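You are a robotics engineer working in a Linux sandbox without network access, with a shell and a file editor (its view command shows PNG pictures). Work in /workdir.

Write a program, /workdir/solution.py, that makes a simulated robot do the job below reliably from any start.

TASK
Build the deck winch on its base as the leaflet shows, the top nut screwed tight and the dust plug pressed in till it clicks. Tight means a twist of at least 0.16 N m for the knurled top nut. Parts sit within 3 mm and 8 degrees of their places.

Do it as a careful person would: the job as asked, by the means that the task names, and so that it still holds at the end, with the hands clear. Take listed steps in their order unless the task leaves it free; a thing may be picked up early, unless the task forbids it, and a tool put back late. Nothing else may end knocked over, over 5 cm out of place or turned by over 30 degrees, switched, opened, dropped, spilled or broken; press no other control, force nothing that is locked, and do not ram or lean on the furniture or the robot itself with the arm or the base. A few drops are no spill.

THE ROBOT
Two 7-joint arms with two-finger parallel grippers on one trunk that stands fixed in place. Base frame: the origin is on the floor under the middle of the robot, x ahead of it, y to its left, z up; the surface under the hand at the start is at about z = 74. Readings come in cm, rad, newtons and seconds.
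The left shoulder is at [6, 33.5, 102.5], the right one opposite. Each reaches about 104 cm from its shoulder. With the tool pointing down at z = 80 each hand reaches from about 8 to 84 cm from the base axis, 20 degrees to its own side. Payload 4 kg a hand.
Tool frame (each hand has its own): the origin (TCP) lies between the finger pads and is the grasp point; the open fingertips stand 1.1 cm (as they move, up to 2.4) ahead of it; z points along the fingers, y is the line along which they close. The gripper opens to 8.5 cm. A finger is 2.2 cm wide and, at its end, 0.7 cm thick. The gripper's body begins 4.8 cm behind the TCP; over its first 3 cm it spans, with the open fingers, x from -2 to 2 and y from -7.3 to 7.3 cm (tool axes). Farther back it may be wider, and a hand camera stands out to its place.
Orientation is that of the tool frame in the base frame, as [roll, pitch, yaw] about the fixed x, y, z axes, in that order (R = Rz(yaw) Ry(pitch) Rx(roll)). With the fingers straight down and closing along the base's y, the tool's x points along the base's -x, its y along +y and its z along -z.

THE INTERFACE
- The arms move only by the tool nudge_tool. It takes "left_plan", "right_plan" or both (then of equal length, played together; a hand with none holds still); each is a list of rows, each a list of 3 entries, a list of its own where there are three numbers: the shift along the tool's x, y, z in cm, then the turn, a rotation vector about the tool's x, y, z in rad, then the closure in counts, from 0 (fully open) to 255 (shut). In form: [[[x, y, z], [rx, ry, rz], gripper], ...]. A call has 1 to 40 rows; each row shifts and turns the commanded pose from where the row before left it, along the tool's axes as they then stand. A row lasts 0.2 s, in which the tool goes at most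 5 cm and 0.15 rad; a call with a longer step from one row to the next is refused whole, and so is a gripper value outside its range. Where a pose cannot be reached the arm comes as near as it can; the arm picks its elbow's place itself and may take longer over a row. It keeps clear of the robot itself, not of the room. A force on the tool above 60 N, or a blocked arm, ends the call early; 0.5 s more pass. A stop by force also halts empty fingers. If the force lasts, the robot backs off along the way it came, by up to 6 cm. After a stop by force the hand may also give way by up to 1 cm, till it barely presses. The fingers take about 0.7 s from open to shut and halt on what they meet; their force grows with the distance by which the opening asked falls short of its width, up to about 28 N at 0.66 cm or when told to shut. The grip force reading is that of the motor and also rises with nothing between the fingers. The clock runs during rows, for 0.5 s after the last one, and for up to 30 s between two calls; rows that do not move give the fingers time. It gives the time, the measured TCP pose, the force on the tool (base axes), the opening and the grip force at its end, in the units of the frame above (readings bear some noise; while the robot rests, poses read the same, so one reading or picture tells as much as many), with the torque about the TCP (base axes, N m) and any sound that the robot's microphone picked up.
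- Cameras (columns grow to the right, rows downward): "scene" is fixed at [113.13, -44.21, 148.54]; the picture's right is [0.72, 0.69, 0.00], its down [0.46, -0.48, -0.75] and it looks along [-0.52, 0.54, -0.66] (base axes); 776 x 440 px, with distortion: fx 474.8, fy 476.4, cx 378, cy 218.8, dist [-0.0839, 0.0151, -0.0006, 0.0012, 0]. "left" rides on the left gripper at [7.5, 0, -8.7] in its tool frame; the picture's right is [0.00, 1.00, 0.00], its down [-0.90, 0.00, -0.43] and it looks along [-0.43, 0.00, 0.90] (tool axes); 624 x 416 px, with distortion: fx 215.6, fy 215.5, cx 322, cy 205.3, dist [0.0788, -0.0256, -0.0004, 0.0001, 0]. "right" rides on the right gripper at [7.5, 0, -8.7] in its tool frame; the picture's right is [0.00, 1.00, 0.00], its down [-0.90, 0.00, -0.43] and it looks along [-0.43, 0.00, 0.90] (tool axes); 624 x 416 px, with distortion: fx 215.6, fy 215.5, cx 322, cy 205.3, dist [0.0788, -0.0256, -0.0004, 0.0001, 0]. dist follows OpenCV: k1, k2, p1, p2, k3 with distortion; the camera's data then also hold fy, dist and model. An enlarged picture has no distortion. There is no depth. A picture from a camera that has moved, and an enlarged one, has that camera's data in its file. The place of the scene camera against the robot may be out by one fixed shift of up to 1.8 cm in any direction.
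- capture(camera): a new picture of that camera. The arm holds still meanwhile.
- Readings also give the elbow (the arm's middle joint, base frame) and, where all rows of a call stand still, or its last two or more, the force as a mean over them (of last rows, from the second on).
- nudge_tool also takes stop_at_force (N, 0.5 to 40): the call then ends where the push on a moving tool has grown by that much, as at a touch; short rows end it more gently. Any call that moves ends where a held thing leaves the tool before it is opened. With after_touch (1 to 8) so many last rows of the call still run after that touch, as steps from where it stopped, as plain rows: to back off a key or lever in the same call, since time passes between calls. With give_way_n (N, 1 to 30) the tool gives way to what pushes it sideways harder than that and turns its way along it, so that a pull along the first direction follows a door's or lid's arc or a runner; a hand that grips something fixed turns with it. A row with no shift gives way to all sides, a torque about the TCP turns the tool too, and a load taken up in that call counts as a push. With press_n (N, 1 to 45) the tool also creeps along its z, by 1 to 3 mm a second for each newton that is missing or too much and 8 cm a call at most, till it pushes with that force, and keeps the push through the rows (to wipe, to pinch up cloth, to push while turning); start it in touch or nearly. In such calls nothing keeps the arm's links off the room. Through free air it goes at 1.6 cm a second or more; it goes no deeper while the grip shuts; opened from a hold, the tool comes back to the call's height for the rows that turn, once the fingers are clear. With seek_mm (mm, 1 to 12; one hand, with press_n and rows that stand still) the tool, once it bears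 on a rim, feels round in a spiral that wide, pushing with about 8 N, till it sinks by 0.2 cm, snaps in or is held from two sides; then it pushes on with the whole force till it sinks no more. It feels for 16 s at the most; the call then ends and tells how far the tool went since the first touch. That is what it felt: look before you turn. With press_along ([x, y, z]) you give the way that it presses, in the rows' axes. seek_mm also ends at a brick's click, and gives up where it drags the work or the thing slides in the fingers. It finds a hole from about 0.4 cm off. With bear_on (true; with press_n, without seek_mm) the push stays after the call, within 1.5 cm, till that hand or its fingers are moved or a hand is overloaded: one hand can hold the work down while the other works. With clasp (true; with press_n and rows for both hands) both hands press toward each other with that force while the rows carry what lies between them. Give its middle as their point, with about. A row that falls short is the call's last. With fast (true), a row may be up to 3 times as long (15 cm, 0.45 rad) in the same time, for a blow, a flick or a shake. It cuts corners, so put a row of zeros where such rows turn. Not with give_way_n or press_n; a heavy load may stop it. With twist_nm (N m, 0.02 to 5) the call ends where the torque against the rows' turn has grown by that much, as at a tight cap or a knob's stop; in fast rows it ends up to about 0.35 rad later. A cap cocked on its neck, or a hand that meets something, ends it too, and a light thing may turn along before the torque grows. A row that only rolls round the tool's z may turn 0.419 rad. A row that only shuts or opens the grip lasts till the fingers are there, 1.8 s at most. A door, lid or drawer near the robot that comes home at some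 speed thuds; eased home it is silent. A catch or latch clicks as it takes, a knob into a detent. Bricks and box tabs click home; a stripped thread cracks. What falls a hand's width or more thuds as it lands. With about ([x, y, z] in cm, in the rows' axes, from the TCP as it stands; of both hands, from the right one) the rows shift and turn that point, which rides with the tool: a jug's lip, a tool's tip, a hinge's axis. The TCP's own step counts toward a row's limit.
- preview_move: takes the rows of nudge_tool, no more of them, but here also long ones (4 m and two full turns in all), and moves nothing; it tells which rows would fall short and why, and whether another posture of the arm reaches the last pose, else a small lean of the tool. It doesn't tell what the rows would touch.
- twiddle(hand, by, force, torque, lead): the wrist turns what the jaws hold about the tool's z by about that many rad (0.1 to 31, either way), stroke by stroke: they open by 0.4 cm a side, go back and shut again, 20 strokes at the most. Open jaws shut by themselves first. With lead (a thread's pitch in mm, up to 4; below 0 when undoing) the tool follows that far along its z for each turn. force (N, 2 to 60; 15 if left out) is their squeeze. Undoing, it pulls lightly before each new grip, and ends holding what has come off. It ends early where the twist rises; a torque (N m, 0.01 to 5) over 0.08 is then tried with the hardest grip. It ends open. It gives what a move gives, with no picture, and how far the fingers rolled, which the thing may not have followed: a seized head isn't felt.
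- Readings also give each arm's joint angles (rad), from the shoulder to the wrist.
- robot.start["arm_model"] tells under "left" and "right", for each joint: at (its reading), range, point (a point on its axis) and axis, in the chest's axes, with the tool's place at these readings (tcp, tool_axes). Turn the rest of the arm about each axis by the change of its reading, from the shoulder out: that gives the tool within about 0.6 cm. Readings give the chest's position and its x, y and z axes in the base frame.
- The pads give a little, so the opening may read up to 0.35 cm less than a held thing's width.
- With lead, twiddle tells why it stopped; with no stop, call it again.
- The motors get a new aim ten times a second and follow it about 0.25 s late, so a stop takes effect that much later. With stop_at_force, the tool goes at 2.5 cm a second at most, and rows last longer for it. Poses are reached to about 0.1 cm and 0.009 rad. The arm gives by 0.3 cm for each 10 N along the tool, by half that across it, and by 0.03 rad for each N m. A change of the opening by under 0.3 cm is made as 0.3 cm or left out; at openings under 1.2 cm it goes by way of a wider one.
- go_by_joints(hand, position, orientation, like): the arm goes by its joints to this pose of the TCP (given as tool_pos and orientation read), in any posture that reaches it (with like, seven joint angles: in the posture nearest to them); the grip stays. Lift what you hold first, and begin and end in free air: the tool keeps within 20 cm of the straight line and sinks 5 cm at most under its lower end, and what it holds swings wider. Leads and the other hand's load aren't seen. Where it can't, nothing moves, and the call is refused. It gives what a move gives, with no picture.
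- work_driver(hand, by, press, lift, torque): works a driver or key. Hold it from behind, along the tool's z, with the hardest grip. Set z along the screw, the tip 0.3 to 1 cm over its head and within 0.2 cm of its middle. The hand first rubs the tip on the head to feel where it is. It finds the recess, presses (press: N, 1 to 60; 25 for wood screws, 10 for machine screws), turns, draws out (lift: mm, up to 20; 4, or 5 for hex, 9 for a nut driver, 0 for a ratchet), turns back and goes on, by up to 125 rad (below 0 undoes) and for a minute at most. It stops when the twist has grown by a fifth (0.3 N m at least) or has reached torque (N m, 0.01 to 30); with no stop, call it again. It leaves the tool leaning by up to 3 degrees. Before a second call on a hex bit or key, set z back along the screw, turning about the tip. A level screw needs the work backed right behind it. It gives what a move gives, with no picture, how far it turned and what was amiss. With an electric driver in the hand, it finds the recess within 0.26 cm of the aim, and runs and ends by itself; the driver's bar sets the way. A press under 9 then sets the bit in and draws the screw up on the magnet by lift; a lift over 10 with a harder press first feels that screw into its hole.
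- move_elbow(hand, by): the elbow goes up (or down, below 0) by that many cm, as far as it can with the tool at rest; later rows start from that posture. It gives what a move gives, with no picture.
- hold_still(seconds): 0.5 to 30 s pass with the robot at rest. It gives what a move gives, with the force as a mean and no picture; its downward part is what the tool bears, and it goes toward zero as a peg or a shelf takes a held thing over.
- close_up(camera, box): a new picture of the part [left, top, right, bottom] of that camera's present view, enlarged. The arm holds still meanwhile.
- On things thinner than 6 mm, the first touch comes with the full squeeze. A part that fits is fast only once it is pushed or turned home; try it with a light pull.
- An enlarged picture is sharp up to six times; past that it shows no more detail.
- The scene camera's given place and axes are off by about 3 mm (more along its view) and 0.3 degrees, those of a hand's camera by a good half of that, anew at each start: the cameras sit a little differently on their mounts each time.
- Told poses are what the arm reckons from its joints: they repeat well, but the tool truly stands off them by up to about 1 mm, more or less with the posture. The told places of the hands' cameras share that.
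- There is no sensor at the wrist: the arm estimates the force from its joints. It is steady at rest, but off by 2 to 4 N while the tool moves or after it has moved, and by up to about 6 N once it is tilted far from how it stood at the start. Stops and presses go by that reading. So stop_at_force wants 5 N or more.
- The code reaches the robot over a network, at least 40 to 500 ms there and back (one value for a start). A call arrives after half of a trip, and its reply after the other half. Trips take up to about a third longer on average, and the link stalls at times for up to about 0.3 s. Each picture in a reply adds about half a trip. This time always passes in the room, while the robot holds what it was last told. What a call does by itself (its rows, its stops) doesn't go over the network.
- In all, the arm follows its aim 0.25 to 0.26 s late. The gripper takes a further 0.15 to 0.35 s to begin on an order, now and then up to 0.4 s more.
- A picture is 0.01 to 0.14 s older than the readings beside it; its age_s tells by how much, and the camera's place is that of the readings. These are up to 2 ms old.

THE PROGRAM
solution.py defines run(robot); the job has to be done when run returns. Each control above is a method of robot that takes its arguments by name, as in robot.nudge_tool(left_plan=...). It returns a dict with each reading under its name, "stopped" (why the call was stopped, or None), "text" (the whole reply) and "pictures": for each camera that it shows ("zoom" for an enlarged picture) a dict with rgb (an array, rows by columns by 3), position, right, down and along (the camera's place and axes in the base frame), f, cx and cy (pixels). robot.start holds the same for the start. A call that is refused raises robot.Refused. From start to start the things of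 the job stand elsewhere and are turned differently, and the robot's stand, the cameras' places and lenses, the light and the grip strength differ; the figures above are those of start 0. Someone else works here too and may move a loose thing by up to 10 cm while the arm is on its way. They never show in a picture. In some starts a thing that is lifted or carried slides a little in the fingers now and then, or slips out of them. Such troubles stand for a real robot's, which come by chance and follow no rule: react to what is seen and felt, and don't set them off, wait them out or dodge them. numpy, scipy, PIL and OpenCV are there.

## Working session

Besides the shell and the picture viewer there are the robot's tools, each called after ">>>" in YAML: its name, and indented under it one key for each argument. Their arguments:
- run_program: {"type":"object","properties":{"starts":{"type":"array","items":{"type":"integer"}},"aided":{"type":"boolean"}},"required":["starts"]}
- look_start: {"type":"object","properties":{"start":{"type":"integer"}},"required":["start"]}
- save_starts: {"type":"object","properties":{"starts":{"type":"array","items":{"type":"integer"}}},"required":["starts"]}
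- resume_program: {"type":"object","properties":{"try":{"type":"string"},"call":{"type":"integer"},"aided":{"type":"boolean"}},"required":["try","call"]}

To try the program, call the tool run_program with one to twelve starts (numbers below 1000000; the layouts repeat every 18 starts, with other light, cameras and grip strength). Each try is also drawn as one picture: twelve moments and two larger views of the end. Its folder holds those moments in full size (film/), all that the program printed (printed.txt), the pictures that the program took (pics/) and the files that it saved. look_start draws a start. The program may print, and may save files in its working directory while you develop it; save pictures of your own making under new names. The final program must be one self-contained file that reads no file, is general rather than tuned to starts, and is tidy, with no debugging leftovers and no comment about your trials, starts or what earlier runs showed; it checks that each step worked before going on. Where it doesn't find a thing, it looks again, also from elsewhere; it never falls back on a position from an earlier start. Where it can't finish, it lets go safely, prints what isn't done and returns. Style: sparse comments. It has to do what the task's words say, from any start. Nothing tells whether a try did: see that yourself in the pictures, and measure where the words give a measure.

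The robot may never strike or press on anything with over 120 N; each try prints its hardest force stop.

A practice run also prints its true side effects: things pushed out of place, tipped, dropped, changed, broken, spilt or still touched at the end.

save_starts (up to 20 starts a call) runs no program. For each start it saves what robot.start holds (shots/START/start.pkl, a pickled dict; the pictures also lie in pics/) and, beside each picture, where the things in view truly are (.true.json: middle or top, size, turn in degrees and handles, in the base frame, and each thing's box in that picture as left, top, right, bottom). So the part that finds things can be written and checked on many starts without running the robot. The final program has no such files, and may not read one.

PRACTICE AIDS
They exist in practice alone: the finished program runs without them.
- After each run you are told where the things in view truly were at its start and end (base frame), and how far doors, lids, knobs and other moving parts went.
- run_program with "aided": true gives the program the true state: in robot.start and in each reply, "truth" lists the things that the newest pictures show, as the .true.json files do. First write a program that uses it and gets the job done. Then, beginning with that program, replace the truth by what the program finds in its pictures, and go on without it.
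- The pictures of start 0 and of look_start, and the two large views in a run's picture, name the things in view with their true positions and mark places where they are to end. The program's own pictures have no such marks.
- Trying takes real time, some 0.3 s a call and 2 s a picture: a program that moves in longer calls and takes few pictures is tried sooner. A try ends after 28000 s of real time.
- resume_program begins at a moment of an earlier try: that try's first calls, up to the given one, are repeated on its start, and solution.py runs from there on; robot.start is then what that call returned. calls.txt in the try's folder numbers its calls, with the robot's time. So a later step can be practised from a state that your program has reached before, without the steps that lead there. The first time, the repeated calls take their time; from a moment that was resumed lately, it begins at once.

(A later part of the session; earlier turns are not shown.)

```bash
cd /workdir && cat dev/p4_plan.py
```

```text
# ---------------------------------------------------------------- planning

SLACK = 1.0
TRAVEL, LOW = 8.0, 2.0
STRETCH = 71.8
PLUMB = 4 * DEG
YAWS = np.arange(0, 360, 15) * DEG


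def hand_points(boxes, pad_gap, gap):
    """Points on the faces of the hand's boxes."""
    points = []
    for i, (low, high) in enumerate(boxes):
        step = pad_gap if i < 2 else gap if i < 14 else 1.3
        grow = 0.4 * (i >= 16)
        axes = [np.linspace(a - grow, b + grow, math.ceil((b - a + 2 * grow) / step) + 1) for a, b in zip(low, high)]
        grid = np.stack(np.meshgrid(*axes, indexing="ij"), 3)
        if i < 2:
            corner = grid - np.clip(grid, low + [0.5, 0, 0], high - [0.5, 0, 0.5])
            grid -= corner * (1 - 0.5 / np.maximum(np.linalg.norm(corner, axis=3, keepdims=True), 0.5))
        skin = np.ones(grid.shape[:3], bool)
        skin[1:-1, 1:-1, 1:-1] = False
        points.append(grid[skin])
    return np.concatenate(points)


@functools.lru_cache(None)
def underside(width, opening, tilt):
    """The lowest points of a tilted hand about its TCP, as it shuts on or lets go of that width."""
    boxes, shut = hand_boxes(opening), hand_boxes(width)
    boxes[:14, 1, 2], boxes[8:14] = shut[:14, 1, 2], shut[8:14]
    points = hand_points(boxes, 0.4, 0.7) @ attitude(0, tilt).T
    return lowest(points, np.where(points[:, 2:] < 3, 0.2, 0.7))


class Grip:
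    """A way to hold a part: the tool's tilt and the TCP's offset from the foot while the part stands upright."""

    def __init__(self, part, tilt, offset, cost=0.0, jaws=None):
        self.part, self.tilt, self.offset, self.cost = part, tilt, np.array(offset, float), cost
        self.width, self.opening = jaws or (part.width, part.width + SLACK)

    def amended(self, tilt, offset):
        return Grip(self.part, tilt, offset, self.cost, (self.width, self.opening))

    def pose(self, foot, yaw, lean=0.0):
        return np.r_[foot + leaning(yaw, lean) @ self.offset, yaw, self.tilt + lean]

    def held(self):
        """The part's frame in the tool's."""
        return Frame(self.offset, attitude(0, self.tilt)).inverse()


@functools.lru_cache(None)
def grips(part):
    """Grips from above, then those from the side and from below that serve to turn a fallen part."""
    found, (low, high), tip = [], part.band, tip_ahead(part.width)
    for tilt in np.array([-60, -48, -36, -24, -12, 0, 12, 24, 33, 41, 48, 60]) * DEG:
        for aside, up in itertools.product((-0.7, -0.35, 0, 0.35, 0.7), (0, 0.2, 0.42, 0.6, 0.9)):
            height = part.pad_end + up + 0.5 + aside * math.sin(tilt) + 0.6 * abs(math.sin(tilt))
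            z = np.linspace(low, high, 20) - height
            x = aside + z * math.sin(tilt)
            inside = bite(x, 0.5 + z * math.cos(tilt))
            met = inside > 0.1
            if met.mean() > 0.3 and (inside.max() > 0.37 or part is WASHER):
                cost = 4 * (1 - met.mean()) + 8 * (0.5 - inside.max()) + 1.5 * abs(x[met].mean()) + up
                found.append(Grip(part, tilt, EZ * height - attitude(0, tilt) @ [aside, 0, tip - 0.5], cost))
    for tilt in np.array([-135, -120, -105, -90, -75, 75, 90, 105, 120, 135]) * DEG:
        for aside, depth in itertools.product((-0.8, -0.4, 0, 0.4, 0.8), (0.2, 0.3, 0.5, 0.9)):
            offset = EZ * (low + high) / 2 - attitude(0, tilt) @ [aside, 0, tip - depth]
            found.append(Grip(part, tilt, offset, 4 + 2 * abs(aside) - 3 * depth))
    # A lying pin is so low that slanted pads reach it with a corner only.
    for side, tilt, height in itertools.product((-1, 1), (36, 48, 60), (1.6, 1.9, 2.2)) if part is PIN else ():
        offset = [0.19 * side, 0, height] - attitude(0, side * tilt * DEG) @ [0.6 * side, 0, tip - 0.5]
        found.append(Grip(part, side * tilt * DEG, offset, 5 + height))
    return found


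def stances(thing):
    """A thing's place as (foot, yaws of the jaws, lean, cost), in each way that it can be read."""
    part, foot, axis, found = thing.part, thing.frame.o, thing.frame.R[:, 2], []
    ends = [(foot, axis), (foot + axis * part.height, -axis)]
    for foot, axis in [end for end in ends if end[1][2] > -0.5] if part.two_way else ends[:1]:
        if abs(axis[2]) > math.cos(PLUMB):
            found += [(foot, YAWS, lean, 0) for lean in ([0] if axis[2] > 0 else [-math.pi, math.pi])]
            continue
        for off, back in itertools.product((-50, -25, -8, 0, 8, 25, 50, 90), (0, 180)):
            yaw = math.atan2(axis[1], axis[0]) + (off + back) * DEG
            x, y, z = rot(-EZ * yaw) @ axis
            if abs(y) < 0.18:
                centred = foot + rot(EZ * yaw) @ EY * y * np.mean(part.band)
                found.append((centred, np.array([yaw]), math.atan2(x, z), 25 * abs(y)))
    return found


def free_poses(room, grip, places):
    """The poses of a grip at a place in which the hand touches nothing else, and what each costs."""
    poses, costs = np.zeros((0, 5)), np.zeros(0)
    for foot, yaws, lean, cost in places:
        tilt = grip.tilt + lean
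        if abs(tilt) > 65 * DEG:
            continue
        offset = rot(EY * lean) @ grip.offset
        x, y, z = np.r_[[offset], underside(grip.width, grip.opening, round(tilt, 2)) + offset].T
        c, s = np.cos(yaws)[:, None], np.sin(yaws)[:, None]
        points = np.stack([c * x - s * y, s * x + c * y, 0 * c + z], 2) + foot
        gaps = (room.clearance(points[:, 1:]) > np.array([[0.06], [0.12], [0.16], [0.16]])).sum(0)
        poses = np.r_[poses, np.c_[points[:, 0], yaws, 0 * yaws + tilt][gaps > 0]]
        costs = np.r_[costs, np.array([0, 3.0, 1.0, 0.3, 0])[gaps[gaps > 0]] + tilt ** 2 + cost]
    return poses, costs


class Chain:
    """An arm's kinematics."""

    def __init__(self, start, name):
        model = start["arm_model"][name]
        self.chest = Frame(start["chest position"], np.array(start["chest axes"], float).T)
        self.at, self.points = np.array(model["at"], float), np.array(model["point"], float)
        self.axes = np.array([np.array(a) / norm(a) for a in model["axis"]])
        self.tool = Frame(model["tcp"], np.array(model["tool_axes"], float).T)
        self.low, self.high = np.array(model["range"], float).T
        self.shoulder, self.hand = self.chest(self.points[1]), norm(self.points[5] - self.tool.o)
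        self.spin = -np.sign(self.axes[6] @ self.tool.R[:, 2])

    def forward(self, joints):
        R, o, points, axes = self.chest.R, self.chest.o, [], []
        for point, axis, turn in zip(self.points, self.axes, joints - self.at):
            points.append(R @ point + o)
            axes.append(R @ axis)
            R = R @ rot(axis * turn)
            o = points[-1] - R @ point
        return Frame(o, R) @ self.tool, np.array(points), np.array(axes)

    def span(self, poses):
        """The distance from shoulder to wrist that poses ask for."""
        yaw, tilt = poses[..., 3], poses[..., 4]
        back = np.stack([np.cos(yaw) * np.sin(tilt), np.sin(yaw) * np.sin(tilt), np.cos(tilt)], -1)
        return np.linalg.norm(poses[..., :3] + self.hand * back - self.shoulder, axis=-1)

    def swivel(self, joints):
        """How far the elbow has swung out of its highest place."""
        shoulder, elbow, wrist = self.forward(joints)[1][1::2]
        a, b = np.cross(wrist - shoulder, [elbow - shoulder, EZ])
        return math.atan2(norm(np.cross(a, b)), a @ b)

    def leeway(self, joints, room):
        """How far the arm is from its joints' ends, a wry posture and the leaflet, as shares of what is wanted."""
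        points = self.forward(joints)[1]
        links = np.concatenate([np.linspace(points[a], points[b], 8) for a, b in ((1, 3), (3, 5), (5, 6))])
        angles = np.r_[np.minimum(joints - self.low, self.high - joints), 1.4 - abs(joints[4]), 1.2 - self.swivel(joints)]
        return np.r_[angles / 0.1, room.off_leaflet(links) / 7]

    def track(self, joints, poses, room):
        """The joints after following poses; None where that leaves the arm too little leeway."""
        least = np.minimum(self.leeway(joints, room) - 0.1, 1)
        for pose in resample(poses, 3.0, 0.15, False):
            goal = tool_frame(pose)
            for _ in range(2):
                tool, points, axes = self.forward(joints)
                J = np.r_[np.cross(axes, tool.o - points).T / 100, axes.T]
                miss = np.r_[(goal.o - tool.o) / 100, rotvec(goal.R @ tool.R.T)]
                joints = joints + J.T @ np.linalg.solve(J @ J.T + 1e-6 * np.eye(6), miss)
            if (self.leeway(joints, room) < least).any():
                return None
        return joints


def resample(poses, step, turn, eased=True):
    """Poses along a path, its start left out, at most a step or a turn apart."""
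    moves = np.diff(poses, axis=0)
    effort = np.maximum(np.linalg.norm(moves[:, :3], axis=1) / step, np.hypot(moves[:, 3], moves[:, 4]) / turn)
    done, n = np.r_[0, np.cumsum(effort + 1e-9)], math.ceil(effort.sum() + 1e-6) + 2 * eased
    pace = np.minimum(np.minimum(np.arange(n) + 1, n - np.arange(n)) / (3 if eased else 1), 1)
    return np.stack([np.interp(np.cumsum(pace) / pace.sum() * done[-1], done, column) for column in poses.T], 1)


def raised(pose, by):
    return pose + [0, 0, by, 0, 0]


def bulk(width, grip=None):
    """Points of the hand and of what it holds, in the tool's frame."""
    points = hand_points(hand_boxes(width), 1.2, 1.6)
    return points if grip is None else np.r_[points, grip.held()(grip.part.cloud[::11])]


def safe_heights(room, points, poses, floor=TRAVEL):
    clouds = np.stack([tool_frame(pose)(points) for pose in poses])
    clear = np.minimum(room.clearance(clouds)[-1] - 1.0, clouds[..., 2].min(1) - room.level - floor)
    return poses[:, 2] - clear


def arch(room, points, corners, low):
    """Poses along a path at heights that clear all: without a dip, or low, so that a part cannot fall far."""
    poses = np.r_[corners[:1], resample(corners, 2.0, 0.15, False)]
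    z, i = safe_heights(room, points, poses, LOW if low else TRAVEL), 0
    z[[0, -1]] = np.maximum(z[[0, -1]], corners[[0, -1], 2])
    if low:
        z = (z - 2.5 * np.maximum(abs(np.arange(len(z))[:, None] - np.arange(len(z))) - 1, 0)).max(1)
    while not low and i < len(z) - 1:
        k = i + 1 + np.argmax((z[i + 1:] - z[i]) / np.arange(1, len(z) - i))
        z[i:k + 1], i = np.linspace(z[i], z[k], k + 1 - i), k
    poses[:, 2] = z
    return poses


def route(chain, joints, room, points, start, goal, low=False, tries=40):
    """A way up from one pose, across and down to another, as (the poses across, the joints at the goal)."""
    chance, ways = np.random.default_rng(0), []
    for attempt in range(tries):
        via = start + (goal - start) * np.clip(chance.uniform(-0.2, 1.2, 5), 0, 1)[[0, 0, 0, 3, 4]]
        via += chance.normal(size=5) * [6, 6, 0, 0, 0.25] * (attempt > tries / 4)
        poses = arch(room, points, np.array([start, via, goal] if attempt else [start, goal]), low)
        climb = poses[:, 2].max() - max(poses[0, 2], poses[-1, 2])
        if chain.span(np.r_[poses, [goal]]).max() < max(STRETCH, min(chain.span(start) + 1, STRETCH + 1.4)):
            ways.append((len(poses) + climb + low * (poses[:, 2] - start[2]).sum() / 4, attempt, poses))
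        if attempt == tries - 1 or (attempt == 0 and climb < (2 if low else 7)):
            for _, _, poses in sorted(ways)[:8]:
                end = chain.track(joints, np.r_[[start], poses, [goal]], room)
                if end is not None:
                    return poses, end
            ways = []
    return route(chain, joints, room, points, start, goal) if low else None


class Seat(Thing):
    """Where a part is to go, and how much higher it stands as it begins to enter."""

    def __init__(self, part, frame, entry=0.0):
        super().__init__(part, frame)
        self.entry = entry

    def holds(self, thing):
        upright = thing.frame.R[2, 2]
        return norm(thing.middle() - self.middle()) < 0.45 and max(upright, -upright * self.part.two_way) > 0.98


Carry = collections.namedtuple("Carry", "cost arm thing grip pick seat put")


def behind_post(bench, seat, yaws):
    """Whether the post would hide a seat beside it from the hand's camera."""
    x, y, _ = seat.frame.o - bench.base.o
    return (1 < math.hypot(x, y) < 5) & (np.cos(yaws - math.atan2(y, x)) > 0.75)


def repeats(bench, thing, poses):
    """What poses cost for being like those that have failed on a thing."""
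    return sum(5 * (np.cos(2 * (poses[:, 3] - old[3])) > 0.7) / (1 + 3 * abs(poses[:, 4] - old[4]))
               for old in bench.missed(thing))


def carries(arms, bench, thing, seat):
    """Ways to take a thing to a seat, the best first."""
    found, room, here, there = [], bench.room(thing), stances(thing), stances(seat)
    # A ring's own width keeps the fingers off the post that it goes down.
    seat_room = bench.room(thing, post=False) if seat.entry and thing.part in (WASHER, BEARING, SPACER) else room
    for grip in grips(thing.part):
        picks, pick_costs = free_poses(room, grip, here)
        puts, put_costs = free_poses(seat_room, grip, there if len(picks) else [])
        put_costs += 8 * behind_post(bench, seat, puts[:, 3])
        pick_costs += repeats(bench, thing, picks)
        for arm in arms if len(puts) else ():
            (a, a_cost), (b, b_cost) = arm.judge(picks, TRAVEL), arm.judge(puts, max(seat.entry + 1.5, 4))
            cost = ((pick_costs + a_cost + 0.15 * abs(a[:, 3] - arm.pose()[3]))[:, None] + put_costs + b_cost
                    + 0.3 * abs(a[:, 3:4] - b[:, 3]) + grip.cost + 0.3 * arm.parked)
            for i in np.argsort(cost.min(1))[:4]:
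                j = cost[i].argmin()
                if cost[i, j] < 100:
                    found.append(Carry(cost[i, j], arm, thing, grip, a[i], seat, b[j]))
    return sorted(found, key=lambda carry: carry.cost)


def best_carry(arms, bench, thing, seat):
    """The best of those ways that the arm can follow."""
    failed, whole, room = [], bench.room(), bench.room(thing)
    for carry in carries(arms, bench, thing, seat):
        arm, key = carry.arm, np.r_[carry.arm.side, carry.pick[3:], carry.put[3]]
        if len(failed) < 12 and all(norm(key - other) > 0.4 for other in failed):
            there = arm.way(whole, bulk(carry.grip.opening), carry.pick)
            if there and route(arm.chain, there[1], room, bulk(carry.grip.width, carry.grip), carry.pick, carry.put):
                return carry
            failed.append(key)
    return None


def free_seats(arms, bench, thing, lying):
    """Bare places on the bench, those first that lie well for the arms, the thing and the base."""
    raster, part = bench.raster, thing.part
    bare = np.uint8(bench.room(thing).heights[0].reshape(raster.shape) < bench.level + 0.1)
    free = cv2.distanceTransform(bare, cv2.DIST_L2, 5) * CELL - (part.size if lying else part.radius)
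    spans = np.sort([np.linalg.norm(raster.xy - arm.chain.shoulder[:2], axis=2) for arm in arms], 0)
    ways = sum(np.linalg.norm(raster.xy - point[:2], axis=2) for point in (thing.frame.o, bench.base.o))
    score = 50 + np.minimum(free, 6) - 0.06 * ways - 0.3 * abs(spans[0] - 52) - 0.1 * np.maximum(spans[-1] - 68, 0)
    for xy, _ in itertools.islice(raster.peaks(score * (free > 2.5), 1, 8), 4 if lying else 8):
        for R in [leaning(heading, part.lying[0]) for heading in YAWS[::6]] if lying else [np.eye(3)]:
            foot = np.r_[xy - R[:2, 2] * part.height / 2, bench.level - (part.cloud @ R[2]).min()]
            yield Seat(part, Frame(foot, R))


def first_carry(arms, bench, things, seat):
    """Straight to the seat if any of the things can go so; else to a place from which it can go on."""
    direct = [carry for carry in (best_carry(arms, bench, thing, seat) for thing in things) if carry]
    if direct:
        return min(direct, key=lambda carry: carry.cost)
    for lying, thing in itertools.product((False, True), things):
        found, place = [], thing.frame
        for stop in free_seats(arms, bench, thing, lying):
            first = best_carry(arms, bench, thing, stop)
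            onward = Seat(thing.part, Frame(np.r_[stop.frame.o[:2], bench.level])) if lying else seat
            thing.frame = stop.frame
            second = first and best_carry(arms, bench, thing, onward)
            thing.frame = place
            found += [(first.cost + second.cost, first)] if second else []
            if len(found) == 3:
                break
        if found:
            return min(found, key=lambda pair: pair[0])[1]
    return None


def any_pinch(arms, bench, thing):
    """For a thing that lies too close to others for its own grips: a carry to nowhere in any grip that lifts it."""
    room, middle, points, found = bench.room(thing), thing.middle(), thing.points(), []
    foot, size = np.r_[middle[:2], points[:, 2].min()], thing.part.size
    yaws = math.atan2(thing.frame.R[1, 2], thing.frame.R[0, 2]) + np.arange(0, 360, 10) * DEG
    for yaw, tilt in itertools.product(yaws, np.arange(-45, 46, 15) * DEG):
        R = attitude(yaw, tilt)
        local = (points - middle) @ R
        low, high = local[:, 1].min(), local[:, 1].max()
        width = round(high - low, 1)
        if width > OPEN - SLACK:
            continue
        # Places across the thing, each as deep as two gaps allow and then higher.
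        across = np.linspace(-1, 1, 41)[:, None] * (size + 1.2) * [math.cos(yaw), math.sin(yaw), 0]
        places = middle + R @ [0, (low + high) / 2, -tip_ahead(width)] + across
        clear = room.clearance(places[:, None] + underside(width, width + 0.6, round(tilt, 2)) @ rot(EZ * yaw).T)
        rises = np.maximum([[0.07], [0.13]] - clear[:2], -size - 0.5) + np.linspace(0, size, 5)[:, None, None]
        tcps = places + rises[..., None] * EZ
        x, _, z = np.moveaxis((tcps - middle) @ R + EZ * tip_ahead(width), 3, 0)[..., None]
        cost, contacts = np.array([[1.5], [0]]), []
        for face in (some(local[abs(local[:, 1] - y) < 0.06], 60) for y in (low, high)):
            inside = bite(face[:, 0] - x, z - face[:, 2])
            met = np.maximum(inside - 0.25, 1e-6)
            contacts.append(met @ face[:, ::2] / met.sum(3, keepdims=True))
            cost = cost + 100 * (inside.max(3) < 0.27) - 8 * inside.max(3) - (inside > 0.25).mean(3)
        skew = np.linalg.norm(contacts[0] - contacts[1], axis=3) / width
        cost += 10 * skew + 100 * (skew > 0.3) + abs(contacts[0][..., 0]) + 0.5 * abs(x[..., 0])
        if cost.min() < 50:
            offset = (tcps.reshape(-1, 3)[cost.argmin()] - foot) @ rot(EZ * yaw)
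            grip = Grip(thing.part, tilt, offset, cost.min(), (width, width + 0.6))
            poses, costs = free_poses(room, grip, [(foot, np.array([yaw]), 0, grip.cost)])
            costs += repeats(bench, thing, poses)
            for arm in arms if len(poses) else ():
                (pose,), (awkward,) = arm.judge(poses, TRAVEL)
                found.append(Carry(costs[0] + awkward, arm, thing, grip, pose, None, None))
    for carry in sorted(found, key=lambda carry: carry.cost)[:20]:
        arm = carry.arm
        if carry.cost < 100 and arm.way(bench.room(), bulk(carry.grip.opening), carry.pick):
            return carry
    return None
```

```bash
cd /workdir && cat dev/p5_arm.py
```

```text
# ---------------------------------------------------------------- the arms

ALOFT, PARK = 106.0, (42, 47, 60, 0)


class Link:
    """The robot, with its latest readings."""

    def __init__(self, robot):
        self.robot, self.readings, self.clicked = robot, robot.start, False

    def call(self, control, **arguments):
        try:
            reply = getattr(self.robot, control)(**arguments)
        except self.robot.Refused as refusal:
            raise Trouble(f"{control} was refused: {refusal}") from refusal
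        if "left_tool_pos" in reply:
            self.readings = reply
        self.clicked |= any(word in str(reply.get("heard")) for word in ("snap", "click"))
        return reply


class Arm:
    def __init__(self, link, name):
        self.link, self.name, self.side = link, name, SIDE[name]
        self.chain, self.lens = Chain(link.readings, name), link.readings["pictures"][name]
        self.mount, self.calibration = self.told_mount(self.lens), 0.0
        self.closure, self.parked, self.grip = 0, False, None
        self.turned = 0.0, self.joints()[6]
        self.mid_yaw = self.pose()[3] - self.chain.spin * self.joints()[6]

    def reading(self, key):
        return self.link.readings[f"{self.name}_{key}"]

    def joints(self):
        return np.array(self.reading("joint angles"), float)

    def frame(self):
        roll, pitch, yaw = self.reading("orientation")
        return Frame(self.reading("tool_pos"), rot(EZ * yaw) @ rot(EY * pitch) @ rot(EX * roll))

    def pose(self):
        """The yaw counts whole turns, which the last joint tells."""
        frame, joint = self.frame(), self.joints()[6]
        guess = self.turned[0] + self.chain.spin * (joint - self.turned[1])
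        self.turned = guess + wrap(math.atan2(-frame.R[0, 1], frame.R[1, 1]) - guess), joint
        return np.r_[frame.o, self.turned[0], math.atan2(frame.R[2, 0], -frame.R[2, 2])]

    def judge(self, poses, lift):
        """Poses with their yaws in this arm's range, and how awkward each is for it."""
        poses = poses.copy()
        off = wrap(poses[:, 3] - self.mid_yaw)
        poses[:, 3] = self.mid_yaw + off
        span = np.maximum(self.chain.span(poses), self.chain.span(raised(poses, lift)))
        across = -self.side * poses[:, 1]
        cost = (np.maximum(span - 66, 0) ** 2 / 20 + 3 * np.maximum(abs(off) - 2.3, 0) + np.maximum(across, 0) / 15
                + np.maximum(42 - span, 0) / 4)
        return poses, cost + 1000 * ((span > STRETCH - 0.2) | (across > 28))

    def width(self):
        return float(self.reading("grip_width"))

    def foot(self):
        """Where the foot of the held part is."""
        pose = self.pose()
        return pose[:3] - leaning(pose[3], pose[4] - self.grip.tilt) @ self.grip.offset

    def call(self, control, **arguments):
        reply = self.link.call(control, **arguments)
        self.pose()
        if self.grip and ("left the tool" in (reply["stopped"] or "") or self.width() < self.grip.width - 0.6):
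            raise Trouble(f"the {self.release().name} left the fingers", where=self.pose()[:3])
        return reply

    def move(self, poses, step=4.0, settle=False, touch=None):
        """Follows poses. With `touch` it ends at a push of so many newtons, and tells whether it did."""
        self.parked = False
        poses = np.r_[[self.pose()], np.reshape(poses, (-1, 5))]
        turn = 0.1 if self.grip else 0.135
        path = resample(poses, step, turn, touch is None)
        if len(path) > 37:
            halves = np.array_split(resample(poses, step, turn, False), 2)
            return self.move(halves[0], step, False, touch) or self.move(halves[1], step, settle, touch)
        rows, frame = [], self.frame()
        for goal in map(tool_frame, path):
            change = frame.inverse() @ goal
            twist = rotvec(change.R) * 0.148 / max(norm(rotvec(change.R)), 0.148)
            frame = frame @ Frame(change.o, rot(twist))
            rows.append([change.o.tolist(), twist.tolist(), self.closure])
        rows += [[[0, 0, 0], [0, 0, 0], self.closure]] * (3 * settle)
        reply = self.call("nudge_tool", **{f"{self.name}_plan": rows}, **({"stop_at_force": touch} if touch else {}))
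        if reply["stopped"] and not touch:
            raise Trouble(f"the {self.name} arm was stopped: {reply['stopped']}")
        if not reply["stopped"] and not touch and norm(self.pose()[:3] - path[-1, :3]) > 1.0:
            raise Trouble(f"the {self.name} arm fell short")
        return bool(reply["stopped"])

    def open_to(self, width):
        self.closure = int(np.clip(round((OPEN - width) / 0.0336), 0, 255))

    def jaws(self, width):
        self.open_to(width)
        self.call("nudge_tool", **{f"{self.name}_plan": [[[0, 0, 0], [0, 0, 0], self.closure]]})

    def release(self):
        grip, self.grip = self.grip, None
        self.jaws(grip.opening)
        return grip.part

    def lift(self, by, step=1.0, **how):
        return self.move(raised(self.pose(), by), step, **how)

    def raise_elbow(self):
        if self.chain.swivel(self.joints()) > 20 * DEG:
            self.call("move_elbow", hand=self.name, by=30)
            note("elbow", self.name, self.chain.swivel(self.joints()) / DEG, self.joints())

    def back_off(self, room, points):
        """A short step to where the arm has more play: up, with the wrist drawn in."""
        pose = self.pose()
        inward = (self.chain.shoulder - pose[:3]) / norm(self.chain.shoulder - pose[:3])
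        steps = pose + [np.r_[a * inward + b * EZ, 0, c] for a, b, c in itertools.product((0, 1.5), (2, 0), (0, -0.1, 0.1))]
        clear = room.clearance(np.stack([tool_frame(step)(points) for step in steps]))[1]
        self.move(steps[np.argmax(np.minimum(clear, 20) - np.maximum(self.chain.span(steps) - 69, 0))], 1.0, touch=12)
        self.raise_elbow()

    def way(self, room, points, goal, low=False):
        return route(self.chain, self.joints(), room, points, self.pose(), goal, low)

    def travel(self, room, *goals, opening=None):
        """Goes up and across till the hand is over the first goal within reach; empty jaws open on the way."""
        points = bulk(self.width(), self.grip) if opening is None else np.r_[bulk(self.width()), bulk(opening)]
        for _ in range(4):
            way = next(filter(None, (self.way(room, points, goal, bool(self.grip)) for goal in goals)), None)
            if way:
                break
            note("BACK OFF", self.name, self.pose(), goals)
            self.back_off(room, points)
        else:
            raise Trouble(f"the {self.name} arm has no free way")
        step = 2.5 if self.grip else 4.0
        if way[0][0, 2] > self.pose()[2] + 0.2:
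            self.move(way[0][0], step)
        if opening is not None:
            self.open_to(opening)
        self.move(way[0], step, settle=True)

    def told_mount(self, picture):
        axes = np.stack([picture[key] for key in ("right", "down", "along")], 1)
        mount = self.frame().inverse() @ Frame(picture["position"], axes)
        return Frame(mount.o, rot(rotvec(mount.R)))

    def picture(self, point=None, half=None):
        """The whole view, or the part of it that reaches `half` above and below a point in the tool's frame."""
        if point is None:
            return self.link.call("capture", camera=self.name)["pictures"][self.name]
        lens, (x, y, z) = self.lens, self.mount.inverse()(point)
        rows, columns = lens["rgb"].shape[:2]
        bulge = lens["f"] / z * (1 + lens["dist"][0] * (x * x + y * y) / z ** 2)
        size = np.clip(half * lens["f"] / z, rows / 12, rows / 2) * np.array([columns / rows, 1])
        middle = np.clip([lens["cx"] + bulge * x, lens["cy"] + bulge * y], size, [columns, rows] - size)
        box = [int(round(v)) for v in np.r_[middle - size, middle + size]]
        return self.link.call("close_up", camera=self.name, box=box)["pictures"]["zoom"]

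    def look(self, point, half):
        tool = self.frame()
        return View(self.picture(tool.inverse()(point), half), tool @ self.mount, tool, self.width())

    def calibrate(self):
        """Finds where the camera truly sits, from the open pads in its picture."""
        picture = self.picture([0, 0, 0], 4.5)
        mount = self.told_mount(picture)
        view, pads = View(picture, mount), pad_edges(OPEN)
        frame, support = best_of(fit([view], pads, Frame(mount.R[:, 2] * depth), shifts(*mount.R.T), 0.5)
                                 for depth in (-0.6, -0.3, 0, 0.3, 0.6))
        note("calibrate", self.name, frame.o, support)
        if support > self.calibration:
            self.mount, self.calibration = mount.moved(-frame.o), support

    def aloft(self, x, y, yaw, tilt):
        """A pose above all that is on the bench, given for the left arm and mirrored for the right."""
        return np.array([x, y * self.side, ALOFT, yaw * DEG * self.side, tilt * DEG])

    def park(self, room=None):
        if not self.parked:
            if room is not None:
                self.travel(room, self.aloft(*PARK))
            self.move(self.aloft(*PARK))
            self.raise_elbow()
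            self.parked = True
```

```bash
cd /workdir && cat dev/p6_job.py
```

```text
# ---------------------------------------------------------------- the job

Step = collections.namedtuple("Step", "part y home entry")
# Heights of each part's foot over the bench: when it rests in its place, and as it begins to enter.
STEPS = [Step(PIN, PIN_CIRCLE, 1.8, DISC), Step(PIN, -PIN_CIRCLE, 1.8, DISC),
         Step(GEAR, PIN_CIRCLE, DISC, 4.3), Step(GEAR, -PIN_CIRCLE, DISC, 4.3),
         Step(WASHER, 0, COLLAR, POST), Step(BEARING, 0, 4.7, POST), Step(SPACER, 0, 6.5, POST),
         Step(BEARING, 0, 7.7, POST), Step(SHAFT, 0, 5.8, POST), Step(DRUM, 0, 2.8, 12.2),
         Step(NUT, 0, 10.5, 12.2), Step(PLUG, 0, 11.45, 12.2)]
NUT_TRAVEL, NUT_PITCH, NUT_TORQUE = 0.6, 2, 0.3
TOUCH = 8
PATIENCE = 14
CLEAR, FAINT = 0.15, 0.08
HUNT = [ZERO, ZERO] + [rot(EZ * angle * DEG) @ EX * 0.17 for angle in (0, 180, 120, 300, 240, 60)]
OVERVIEWS = np.array([(45.5, 37, 25, 0), (45.5, 12, 0, 0), (63, 12, 180, 25), (63, 37, 180, 25)])
ELSEWHERE = np.array([(0, 0, 0, 0), (2, -4, 0, 0), (-2, 4, 0, 0)])


class Job:
    def __init__(self, robot):
        self.link, self.bench = Link(robot), Bench()
        self.arms = [Arm(self.link, name) for name in SIDE]
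        self.mishap = None
        self.surveys, self.screwed, self.done = 0, 0.0, 0

    def use(self, arm):
        for other in self.arms:
            if other is not arm:
                other.park(self.bench.room())

    def clear_hands(self):
        for arm in self.arms:
            try:
                if arm.grip:
                    self.put_aside(arm)
            finally:
                if arm.grip:
                    arm.release()
        for arm in self.arms:
            arm.park(None if self.bench.others is None else self.bench.room())

    # -- looking

    def survey(self):
        self.clear_hands()
        views, places = [], OVERVIEWS + ELSEWHERE[self.surveys % len(ELSEWHERE)]
        self.surveys += 1
        for arm in self.arms:
            shots = []
            arm.open_to(OPEN)
            for place in places:
                arm.move(arm.aloft(*place), settle=True)
                if arm.calibration < 0.58:
                    arm.calibrate()
                shots += [(picture, arm.frame()) for picture in (arm.picture(), arm.picture([0, 0, 40], 20))]
            arm.park()
            views += [View(picture, tool @ arm.mount, tool) for picture, tool in shots]
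        self.bench.read(views)
        note("survey", [(t.part.name, t.frame.o.round(1).tolist()) for t in self.bench.loose])

    def inspect(self, point, half, seen=()):
        """A close picture of a point, from above or from another side than those seen; None if out of reach."""
        room, found = self.bench.room(), []
        for arm, yaw, tilt in itertools.product(self.arms, YAWS[::2], np.array([-5, 12, 25, 45]) * DEG):
            pose = np.r_[point - attitude(yaw, tilt) @ arm.mount([0, 0, 20]), yaw, tilt]
            rise = max(safe_heights(room, bulk(OPEN), pose[None])[0] - pose[2], 0)
            (pose,), (cost,) = arm.judge(raised(pose, rise)[None], 0)
            sameness = sum(max(1 - norm(tool_frame(pose)(arm.mount.o) - view.camera.o) / 18, 0) for view in seen)
            found.append((cost + 0.3 * rise + 3 * abs(tilt - 25 * DEG) * (not seen) + 8 * sameness + arm.parked
                          + 0.2 * abs(pose[3] - arm.pose()[3]), arm, pose))
        for cost, arm, pose in sorted(found, key=lambda option: option[0])[:12]:
            if cost < 100 and arm.way(room, bulk(OPEN), pose):
                self.use(arm)
                arm.travel(room, pose, opening=OPEN)
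                view = arm.look(point, half)
                arm.raise_elbow()
                return view
        return None

    def gauge_base(self):
        """The base, seen from near by, gives the bench's height."""
        bench = self.bench
        view = self.inspect(bench.base(EZ * DISC), 7.5)
        frame, support = best_of(fit([view] if view else [], BASE, bench.base.moved(EZ * z), FLAT + SPIN + shifts(EZ), 0.5)
                                 for z in (-0.3, 0, 0.3))
        note("gauge", frame.o, rotvec(frame.R), support)
        if support < 0.3:
            self.clear_hands()
            self.bench = Bench()
            raise Trouble("the base is not where it seemed to be")
        for thing in bench.loose:
            thing.frame = thing.frame.moved(EZ * (frame.o[2] - bench.level))
        bench.base, bench.level = frame, frame.o[2]

    def seek(self, seat, places):
        """Looks at places, each from three sides, till it has made out the part that belongs on a seat."""
        best, done = (0.0, None), []
        for point in places:
            if best[0] < CLEAR and all(norm(point - other) > 5 for other in done):
                done.append(point)
                views = []
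                for _ in range(3):
                    views += filter(None, [self.inspect(point, 8, views)])
                if len(views) > 1:
                    best = max(best, self.bench.identify(views, seat, point), key=lambda pair: pair[0])
        if best[0] < FAINT:
            raise Trouble(f"the {seat.part.name} is not to be seen", weight=1 + len(done) // 3, where=places[0])
        return best[1]

    def look_again(self, thing, seat):
        self.bench.loose.remove(thing)
        self.bench.adopt(self.seek(seat, [thing.middle()]))

    def approach(self, carry):
        """Brings the hand over a thing and looks; gives the pose to take it in, or None if it looks otherwise."""
        arm, thing, part = carry.arm, carry.thing, carry.thing.part
        self.use(arm)
        arm.travel(self.bench.room(), carry.pick, opening=carry.grip.opening)
        view, shape = arm.look(thing.middle(), part.size + 2.5), Group(thing.frame, [thing], self.bench.built())
        frame, support = fit([view], shape, thing.frame, FLAT, 0.7)
        tipped = fit([view], shape, frame, FLAT + turns(frame, frame(EZ * part.height), EX, EY), 0.1, 20.0, rough=0.05)[0]
        note(" look", frame.o - thing.frame.o, norm(rotvec(tipped.R @ frame.R.T)) / DEG, support)
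        if support < 0.2 or not thing.sure and (support < 0.33 or norm(rotvec(tipped.R @ frame.R.T)) > PLUMB):
            return None
        pose, thing.frame = carry.pick + np.r_[frame.o - thing.frame.o, 0, 0], frame
        return pose

    def regauge(self, arm):
        """Looks at the held part and measures how it sits in the fingers; gives the picture."""
        part, tool = arm.grip.part, arm.frame()
        frame = tool @ arm.grip.held()
        view = arm.look(frame(EZ * part.height / 3), max(3.4, part.radius + 1.2, part.height / 1.5))
        pinch, (x, y, z) = frame(EZ * np.mean(part.band)), frame.R.T
        moves, stiffness, tries = shifts(x, 0.15 * y, z) + turns(frame, pinch, y), np.array([0, 0, 1500, 1500.0]), []
        leans = np.arange(-0.36, 0.37, 0.06 if part.size > 2 else 0.12)
        for slide, lean, reach in [(0, 0, 0.35), *itertools.product((0, -0.8, -0.4, 0.4), leans, [0.8])]:
            start = frame.moved(z * slide + np.cross(y * lean, frame.o - pinch), y * lean)
            found, support = fit([view], part, start, moves, reach, stiffness, margin=-0.02)
            tries.append((found, support - 0.13 * (reach - 0.35) - 0.1 * abs(slide) - 0.2 * abs(lean)))
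        found, support = best_of(tries)
        lean = rotvec(frame.R.T @ found.R)[1]
        note(" hold", frame.inverse()(found.o), lean / DEG, support, tries[0][1])
        if support > 0.2:
            if abs(lean) < 2.5 * DEG:
                start = Frame(found(EZ * np.mean(part.band)) - z * np.mean(part.band), frame.R)
                found, lean = fit([view], part, start, moves[:3], 0.2, stiffness[:3], margin=-0.02)[0], 0
            tilt = arm.grip.tilt - lean
            arm.grip = arm.grip.amended(tilt, -attitude(0, tilt) @ tool.inverse()(found.o))
        return view

    def sight(self, arm, view, seat):
        """Where the seat is, as this picture shows the base and what is on it."""
        base, held = self.bench.base, Thing(arm.grip.part, arm.frame() @ arm.grip.held())
        frame, support = fit([view], Group(base, self.bench.built(), [held]), base, FLAT + shifts(EZ), 0.3,
                             np.array([0, 0, 1500.0]))
        note(" base", frame.o - base.o, support)
        return seat.frame.o + (frame.o - base.o) * (support > 0.25)

    def shows(self, arm, thing):
        """Whether the hand's camera shows a thing in its place."""
        view = arm.look(thing.middle(), max(3.4, thing.part.radius + 1.2))
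        others = [other for other in self.bench.built() if other is not thing]
        frame, support = fit([view], Group(thing.frame, [thing], others), thing.frame, FLAT + shifts(EZ), 0.3)
        note(" check", frame.o - thing.frame.o, support, contrast([view], thing, others))
        return support > 0.2 and norm(frame.o - thing.frame.o) < 0.27

    # -- handling

    def take(self, carry, pose):
        arm, thing, part, grip = carry.arm, carry.thing, carry.thing.part, carry.grip
        if norm((pose - arm.pose())[:2]) > 0.3:
            arm.move(np.r_[pose[:2], arm.pose()[2], pose[3:]], 1.0)
        tips = pose[2] + underside(grip.width, grip.opening, round(pose[4], 2))[:, 2].min()
        heights = thing.points()[:, 2]
        arm.move(raised(pose, max(heights.max() - tips, 0) + 0.8), 2.5)
        # The pads' edges are rounded, so a thin thing is taken as deep as the ground lets them go.
        deeper = np.clip(tips - thing.middle()[2] + 0.5, 0, 0.6) if part is WASHER or np.ptp(heights) < 1 else 0
        touched = arm.move(raised(pose, -deeper), 0.5, settle=True, touch=TOUCH)
        note(" down", arm.pose() - pose, touched, arm.reading("contact_force"), "deeper", deeper)
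        self.bench.misses.append((thing, pose))
        if touched and arm.pose()[2] > pose[2] + 0.3:
            raise Trouble(f"the fingers met something above the {part.name}")
        for higher in (0.2, 0.4, 0.6, 0.6):
            arm.jaws(SHUT)
            note(" shut", arm.width(), arm.pose() - pose, arm.reading("contact_force"))
            shut, lean = arm.pose(), pose[4] - grip.tilt
            arm.grip = grip.amended(shut[4] - lean, grip.offset + (shut - pose)[:3] @ leaning(pose[3], lean) * [1, 0, 1])
            if not -0.45 < arm.width() - grip.width < 0.25:
                break
            if not arm.lift(1.5, 0.5, touch=18) and arm.pose()[2] > shut[2] + 0.7:
                self.bench.misses.pop()
                return self.bench.loose.remove(thing)
            # The pads have caught the part's stand as well.
            arm.release()
            arm.move(raised(shut, higher), 0.5, settle=True)
        if arm.grip:
            arm.release()
        raise Trouble(f"the jaws did not get the {part.name}")

    def aim(self, arm, foot, yaw):
        """Brings the held part's foot to a point."""
        for _ in range(3):
            arm.move(arm.grip.pose(foot, yaw), 1.0, settle=True)
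            if norm((arm.foot() - foot)[:2]) < 0.05:
                break

    def insert(self, carry):
        arm, seat, part, yaw = carry.arm, carry.seat, carry.thing.part, carry.put[3]
        hover, self.link.clicked = seat.frame.o + EZ * (seat.entry + 0.9), False
        # A seat beside the post is best approached from outside.
        outward = (hover - self.bench.base.o) * [1, 1, 0]
        arm.travel(self.bench.room(), arm.grip.pose(hover + outward, yaw), arm.grip.pose(hover, yaw), carry.put)
        if norm((arm.foot() - hover)[:2]) > 1:
            arm.move(arm.grip.pose(np.r_[hover[:2], arm.foot()[2]], yaw), 1.0)
        for attempt, aside in enumerate(HUNT):
            arm.move(arm.grip.pose(hover, yaw), 2.0, settle=True)
            foot = self.sight(arm, self.regauge(arm), seat)
            self.aim(arm, foot + aside + EZ * (seat.entry + 0.6), yaw)
            touched = arm.lift(foot[2] - arm.foot()[2] - 0.3, 0.4, settle=True, touch=TOUCH + 3 * bool(attempt))
            above = arm.foot()[2] - foot[2]
            note(" sink", arm.foot() - foot, touched, arm.reading("contact_force"), arm.width())
            if above < min(seat.entry - 0.3, 1.0):
                return
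            if 0.35 < abs(above - seat.entry) < 1.0:
                # It stands on the rim, which tells how low it hangs in the fingers.
                arm.grip = arm.grip.amended(arm.grip.tilt, arm.grip.offset + EZ * (above - seat.entry))
            arm.lift(hover[2] - arm.foot()[2])
        raise Trouble(f"the {part.name} does not go in")

    def set_down(self, arm, grip, pose):
        """Puts the held part where a grip would hold it in a pose."""
        place, lean = tool_frame(pose) @ grip.held(), pose[4] - grip.tilt
        arm.travel(self.bench.room(), pose)
        arm.move(arm.grip.pose(place.o + EZ * 1.8, pose[3], lean), 2.0, settle=True)
        self.regauge(arm)
        arm.move(arm.grip.pose(place.o + EZ * 1.8, pose[3], lean), 1.0)
        arm.lift(-2.05, 0.3, settle=True, touch=TOUCH - 2)
        note(" set down", arm.foot() - place.o, arm.reading("contact_force"))
        thing = Thing(grip.part, Frame(np.r_[arm.foot()[:2], place.o[2]], place.R))
        self.let_go(arm)
        self.bench.loose.append(thing)

    def put_aside(self, arm):
        """Puts what the hand holds on a bare place, or at the last on what is under it."""
        room, grip = self.bench.room(), arm.grip
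        thing, points = Thing(grip.part, Frame(arm.foot())), bulk(arm.width(), grip)
        for seat in itertools.chain(*(free_seats([arm], self.bench, thing, lying) for lying in (False, True))):
            poses, costs = free_poses(room, grip, stances(Thing(grip.part, seat.frame.moved(EZ * 1.2))))
            poses, awkward = arm.judge(raised(poses, -1.2), TRAVEL)
            for pose in poses[np.argsort(costs + awkward + 0.3 * abs(poses[:, 3] - arm.pose()[3]))[:3]]:
                if arm.way(room, points, pose):
                    return self.set_down(arm, grip, pose)
        arm.lift(self.bench.level - arm.foot()[2], 0.4, touch=TOUCH)
        self.bench.loose.append(Thing(grip.part, Frame(arm.foot())))
        self.let_go(arm)

    def let_go(self, arm):
        arm.release()
        arm.lift(2.0, 0.7, settle=True)

    def fit_part(self, step):
        bench, part = self.bench, step.part
        seat = Seat(part, Frame(bench.base([0, step.y, step.home])), step.entry - step.home)
        while sum(thing.part is part for thing in bench.loose + bench.fitted) < COUNTS[part]:
            thing = self.seek(seat, bench.hiding_places(seat, bench.base.o if self.mishap is None else self.mishap))
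            if seat.holds(thing):
                return bench.fitted.append(seat)
            bench.adopt(thing)
        carry = self.pick_for(seat)
        self.insert(carry)
        if part is PLUG:
            self.press(carry.arm)
        self.let_go(carry.arm)
        if not self.shows(carry.arm, seat) and not seat.holds(self.seek(seat, [seat.middle()])):
            raise Trouble(f"the {part.name} is not in its place")
        bench.fitted.append(seat)

    def pick_for(self, seat):
        """Takes a part in a grip that suits its seat, by way of other places where it has to."""
        bench, part = self.bench, seat.part
        for _ in range(8):
            things = [thing for thing in bench.loose if thing.part is part]
            on_base = [thing for thing in things if abs(bench.base.inverse()(thing.middle())[:2]).max() < 7]
            things = on_base or things
            carry = first_carry(self.arms, bench, things, seat) or any_pinch(self.arms, bench, things[0])
            if carry is None and things[0].sure:
                raise Trouble(f"the {part.name} cannot be taken", weight=3)
            if carry is None:
                self.look_again(things[0], seat)
                continue
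            note("take", part.name, carry.arm.name, carry.thing.middle(), "cost", carry.cost, "grip", carry.grip.offset, carry.grip.tilt / DEG, "pick", carry.pick[3:] / DEG, "put", *(["PINCH", carry.grip.width] if carry.seat is None else [carry.put[:3], carry.put[3:] / DEG]), "direct" * (carry.seat is seat))
            pose = self.approach(carry)
            if pose is None:
                bench.misses.append((carry.thing, carry.pick))
                self.look_again(carry.thing, seat)
                continue
            self.take(carry, pose)
            if carry.seat is seat:
                return carry
            if carry.seat:
                self.set_down(carry.arm, carry.grip, carry.put)
            else:
                self.put_aside(carry.arm)
                self.look_again(bench.loose[-1], seat)
        raise Trouble(f"the {part.name} does not come to hand")

    def reach_over(self, thing, height, opening):
        """Brings a hand upright over a fitted thing, the fingertips a little above a height on it."""
        room, grip, found = self.bench.room(), Grip(thing.part, 0.0, EZ * (height + tip_ahead(opening))), []
        for arm in self.arms:
            poses, costs = arm.judge(np.array([grip.pose(thing.frame.o, yaw) for yaw in YAWS]), 2.0)
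            costs += 0.5 * abs(poses[:, 3] - arm.mid_yaw) + 0.3 * abs(poses[:, 3] - arm.pose()[3]) + arm.parked
            found += [(cost, arm, pose) for cost, pose in zip(costs, poses)]
        for _, arm, pose in sorted(found, key=lambda option: option[0])[:20]:
            if arm.way(room, bulk(opening), pose):
                self.use(arm)
                arm.travel(room, pose, opening=opening)
                arm.move(raised(pose, 1.5), 1.0, settle=True)
                return arm, pose
        raise Trouble(f"the {thing.part.name} is out of reach")

    def tighten(self, nut):
        arm, pose = self.reach_over(nut, 0.45 - min(self.screwed, NUT_TRAVEL), NUT.width + SLACK)
        arm.move(pose, 0.5, settle=True, touch=TOUCH)
        for _ in range(5):
            reply = arm.call("twiddle", hand=arm.name, by=12.0, force=25, torque=NUT_TORQUE, lead=NUT_PITCH)
            self.screwed += reply["fingers rolled"] / (2 * math.pi) * NUT_PITCH / 10
            tight = "torque asked" in (reply["stopped"] or "")
            note(" twiddle", self.screwed, reply["stopped"], arm.pose(), reply.get("heard"))
            if tight:
                break
        arm.open_to(arm.width())
        arm.lift(2.0, 0.7, settle=True)
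        down = Thing(NUT, nut.frame.moved(-EZ * NUT_TRAVEL))
        if not tight or not (self.shows(arm, down) or self.screwed > 0.8 * NUT_TRAVEL):
            raise Trouble("the top nut is not down tight", weight=3)
        nut.frame = down.frame

    def press(self, arm):
        for force in (16, 24, 32):
            if not self.link.clicked:
                arm.lift(-3.0, 0.2, settle=True, touch=force)
                note(" press", arm.pose(), arm.reading("contact_force"), self.link.readings.get("heard"))

    def push_home(self, plug):
        """Presses with the shut fingertips on a plug that has not clicked yet."""
        arm, _ = self.reach_over(plug, PLUG.height, 0.0)
        self.press(arm)
        arm.lift(2.0, 0.7, settle=True)
        if not self.link.clicked:
            raise Trouble("the dust plug did not click", weight=5)

    # -- the whole

    def persist(self, action, *arguments):
        """Does something; after each trouble it clears the hands, surveys the bench anew and tries again."""
        patience = PATIENCE
        while patience > 0:
            try:
                if patience < PATIENCE or not self.surveys:
                    self.survey()
                return action(*arguments)
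            except Trouble as trouble:
                note("TROUBLE", trouble, trouble.where)
                print(f"Trouble: {trouble}.")
                patience -= trouble.weight
                if trouble.where is not None:
                    self.mishap = trouble.where
        raise GiveUp

    def build(self):
        self.persist(self.gauge_base)
        for step in STEPS:
            self.persist(self.fit_part, step)
            if step.part is NUT:
                self.persist(self.tighten, self.bench.fitted[-1])
            if step.part is PLUG and not self.link.clicked:
                self.persist(self.push_home, self.bench.fitted[-1])
            self.done += 1

    def withdraw(self):
        for _ in range(4):
            try:
                return self.clear_hands()
            except Trouble as trouble:
                print(f"Trouble: {trouble}.")


def run(robot):
    job = Job(robot)
    try:
        job.build()
        print("The winch is built.")
    except GiveUp:
        print(f"Gave up. Not done: {', '.join(step.part.name for step in STEPS[job.done:])}.")
    finally:
        job.withdraw()
```

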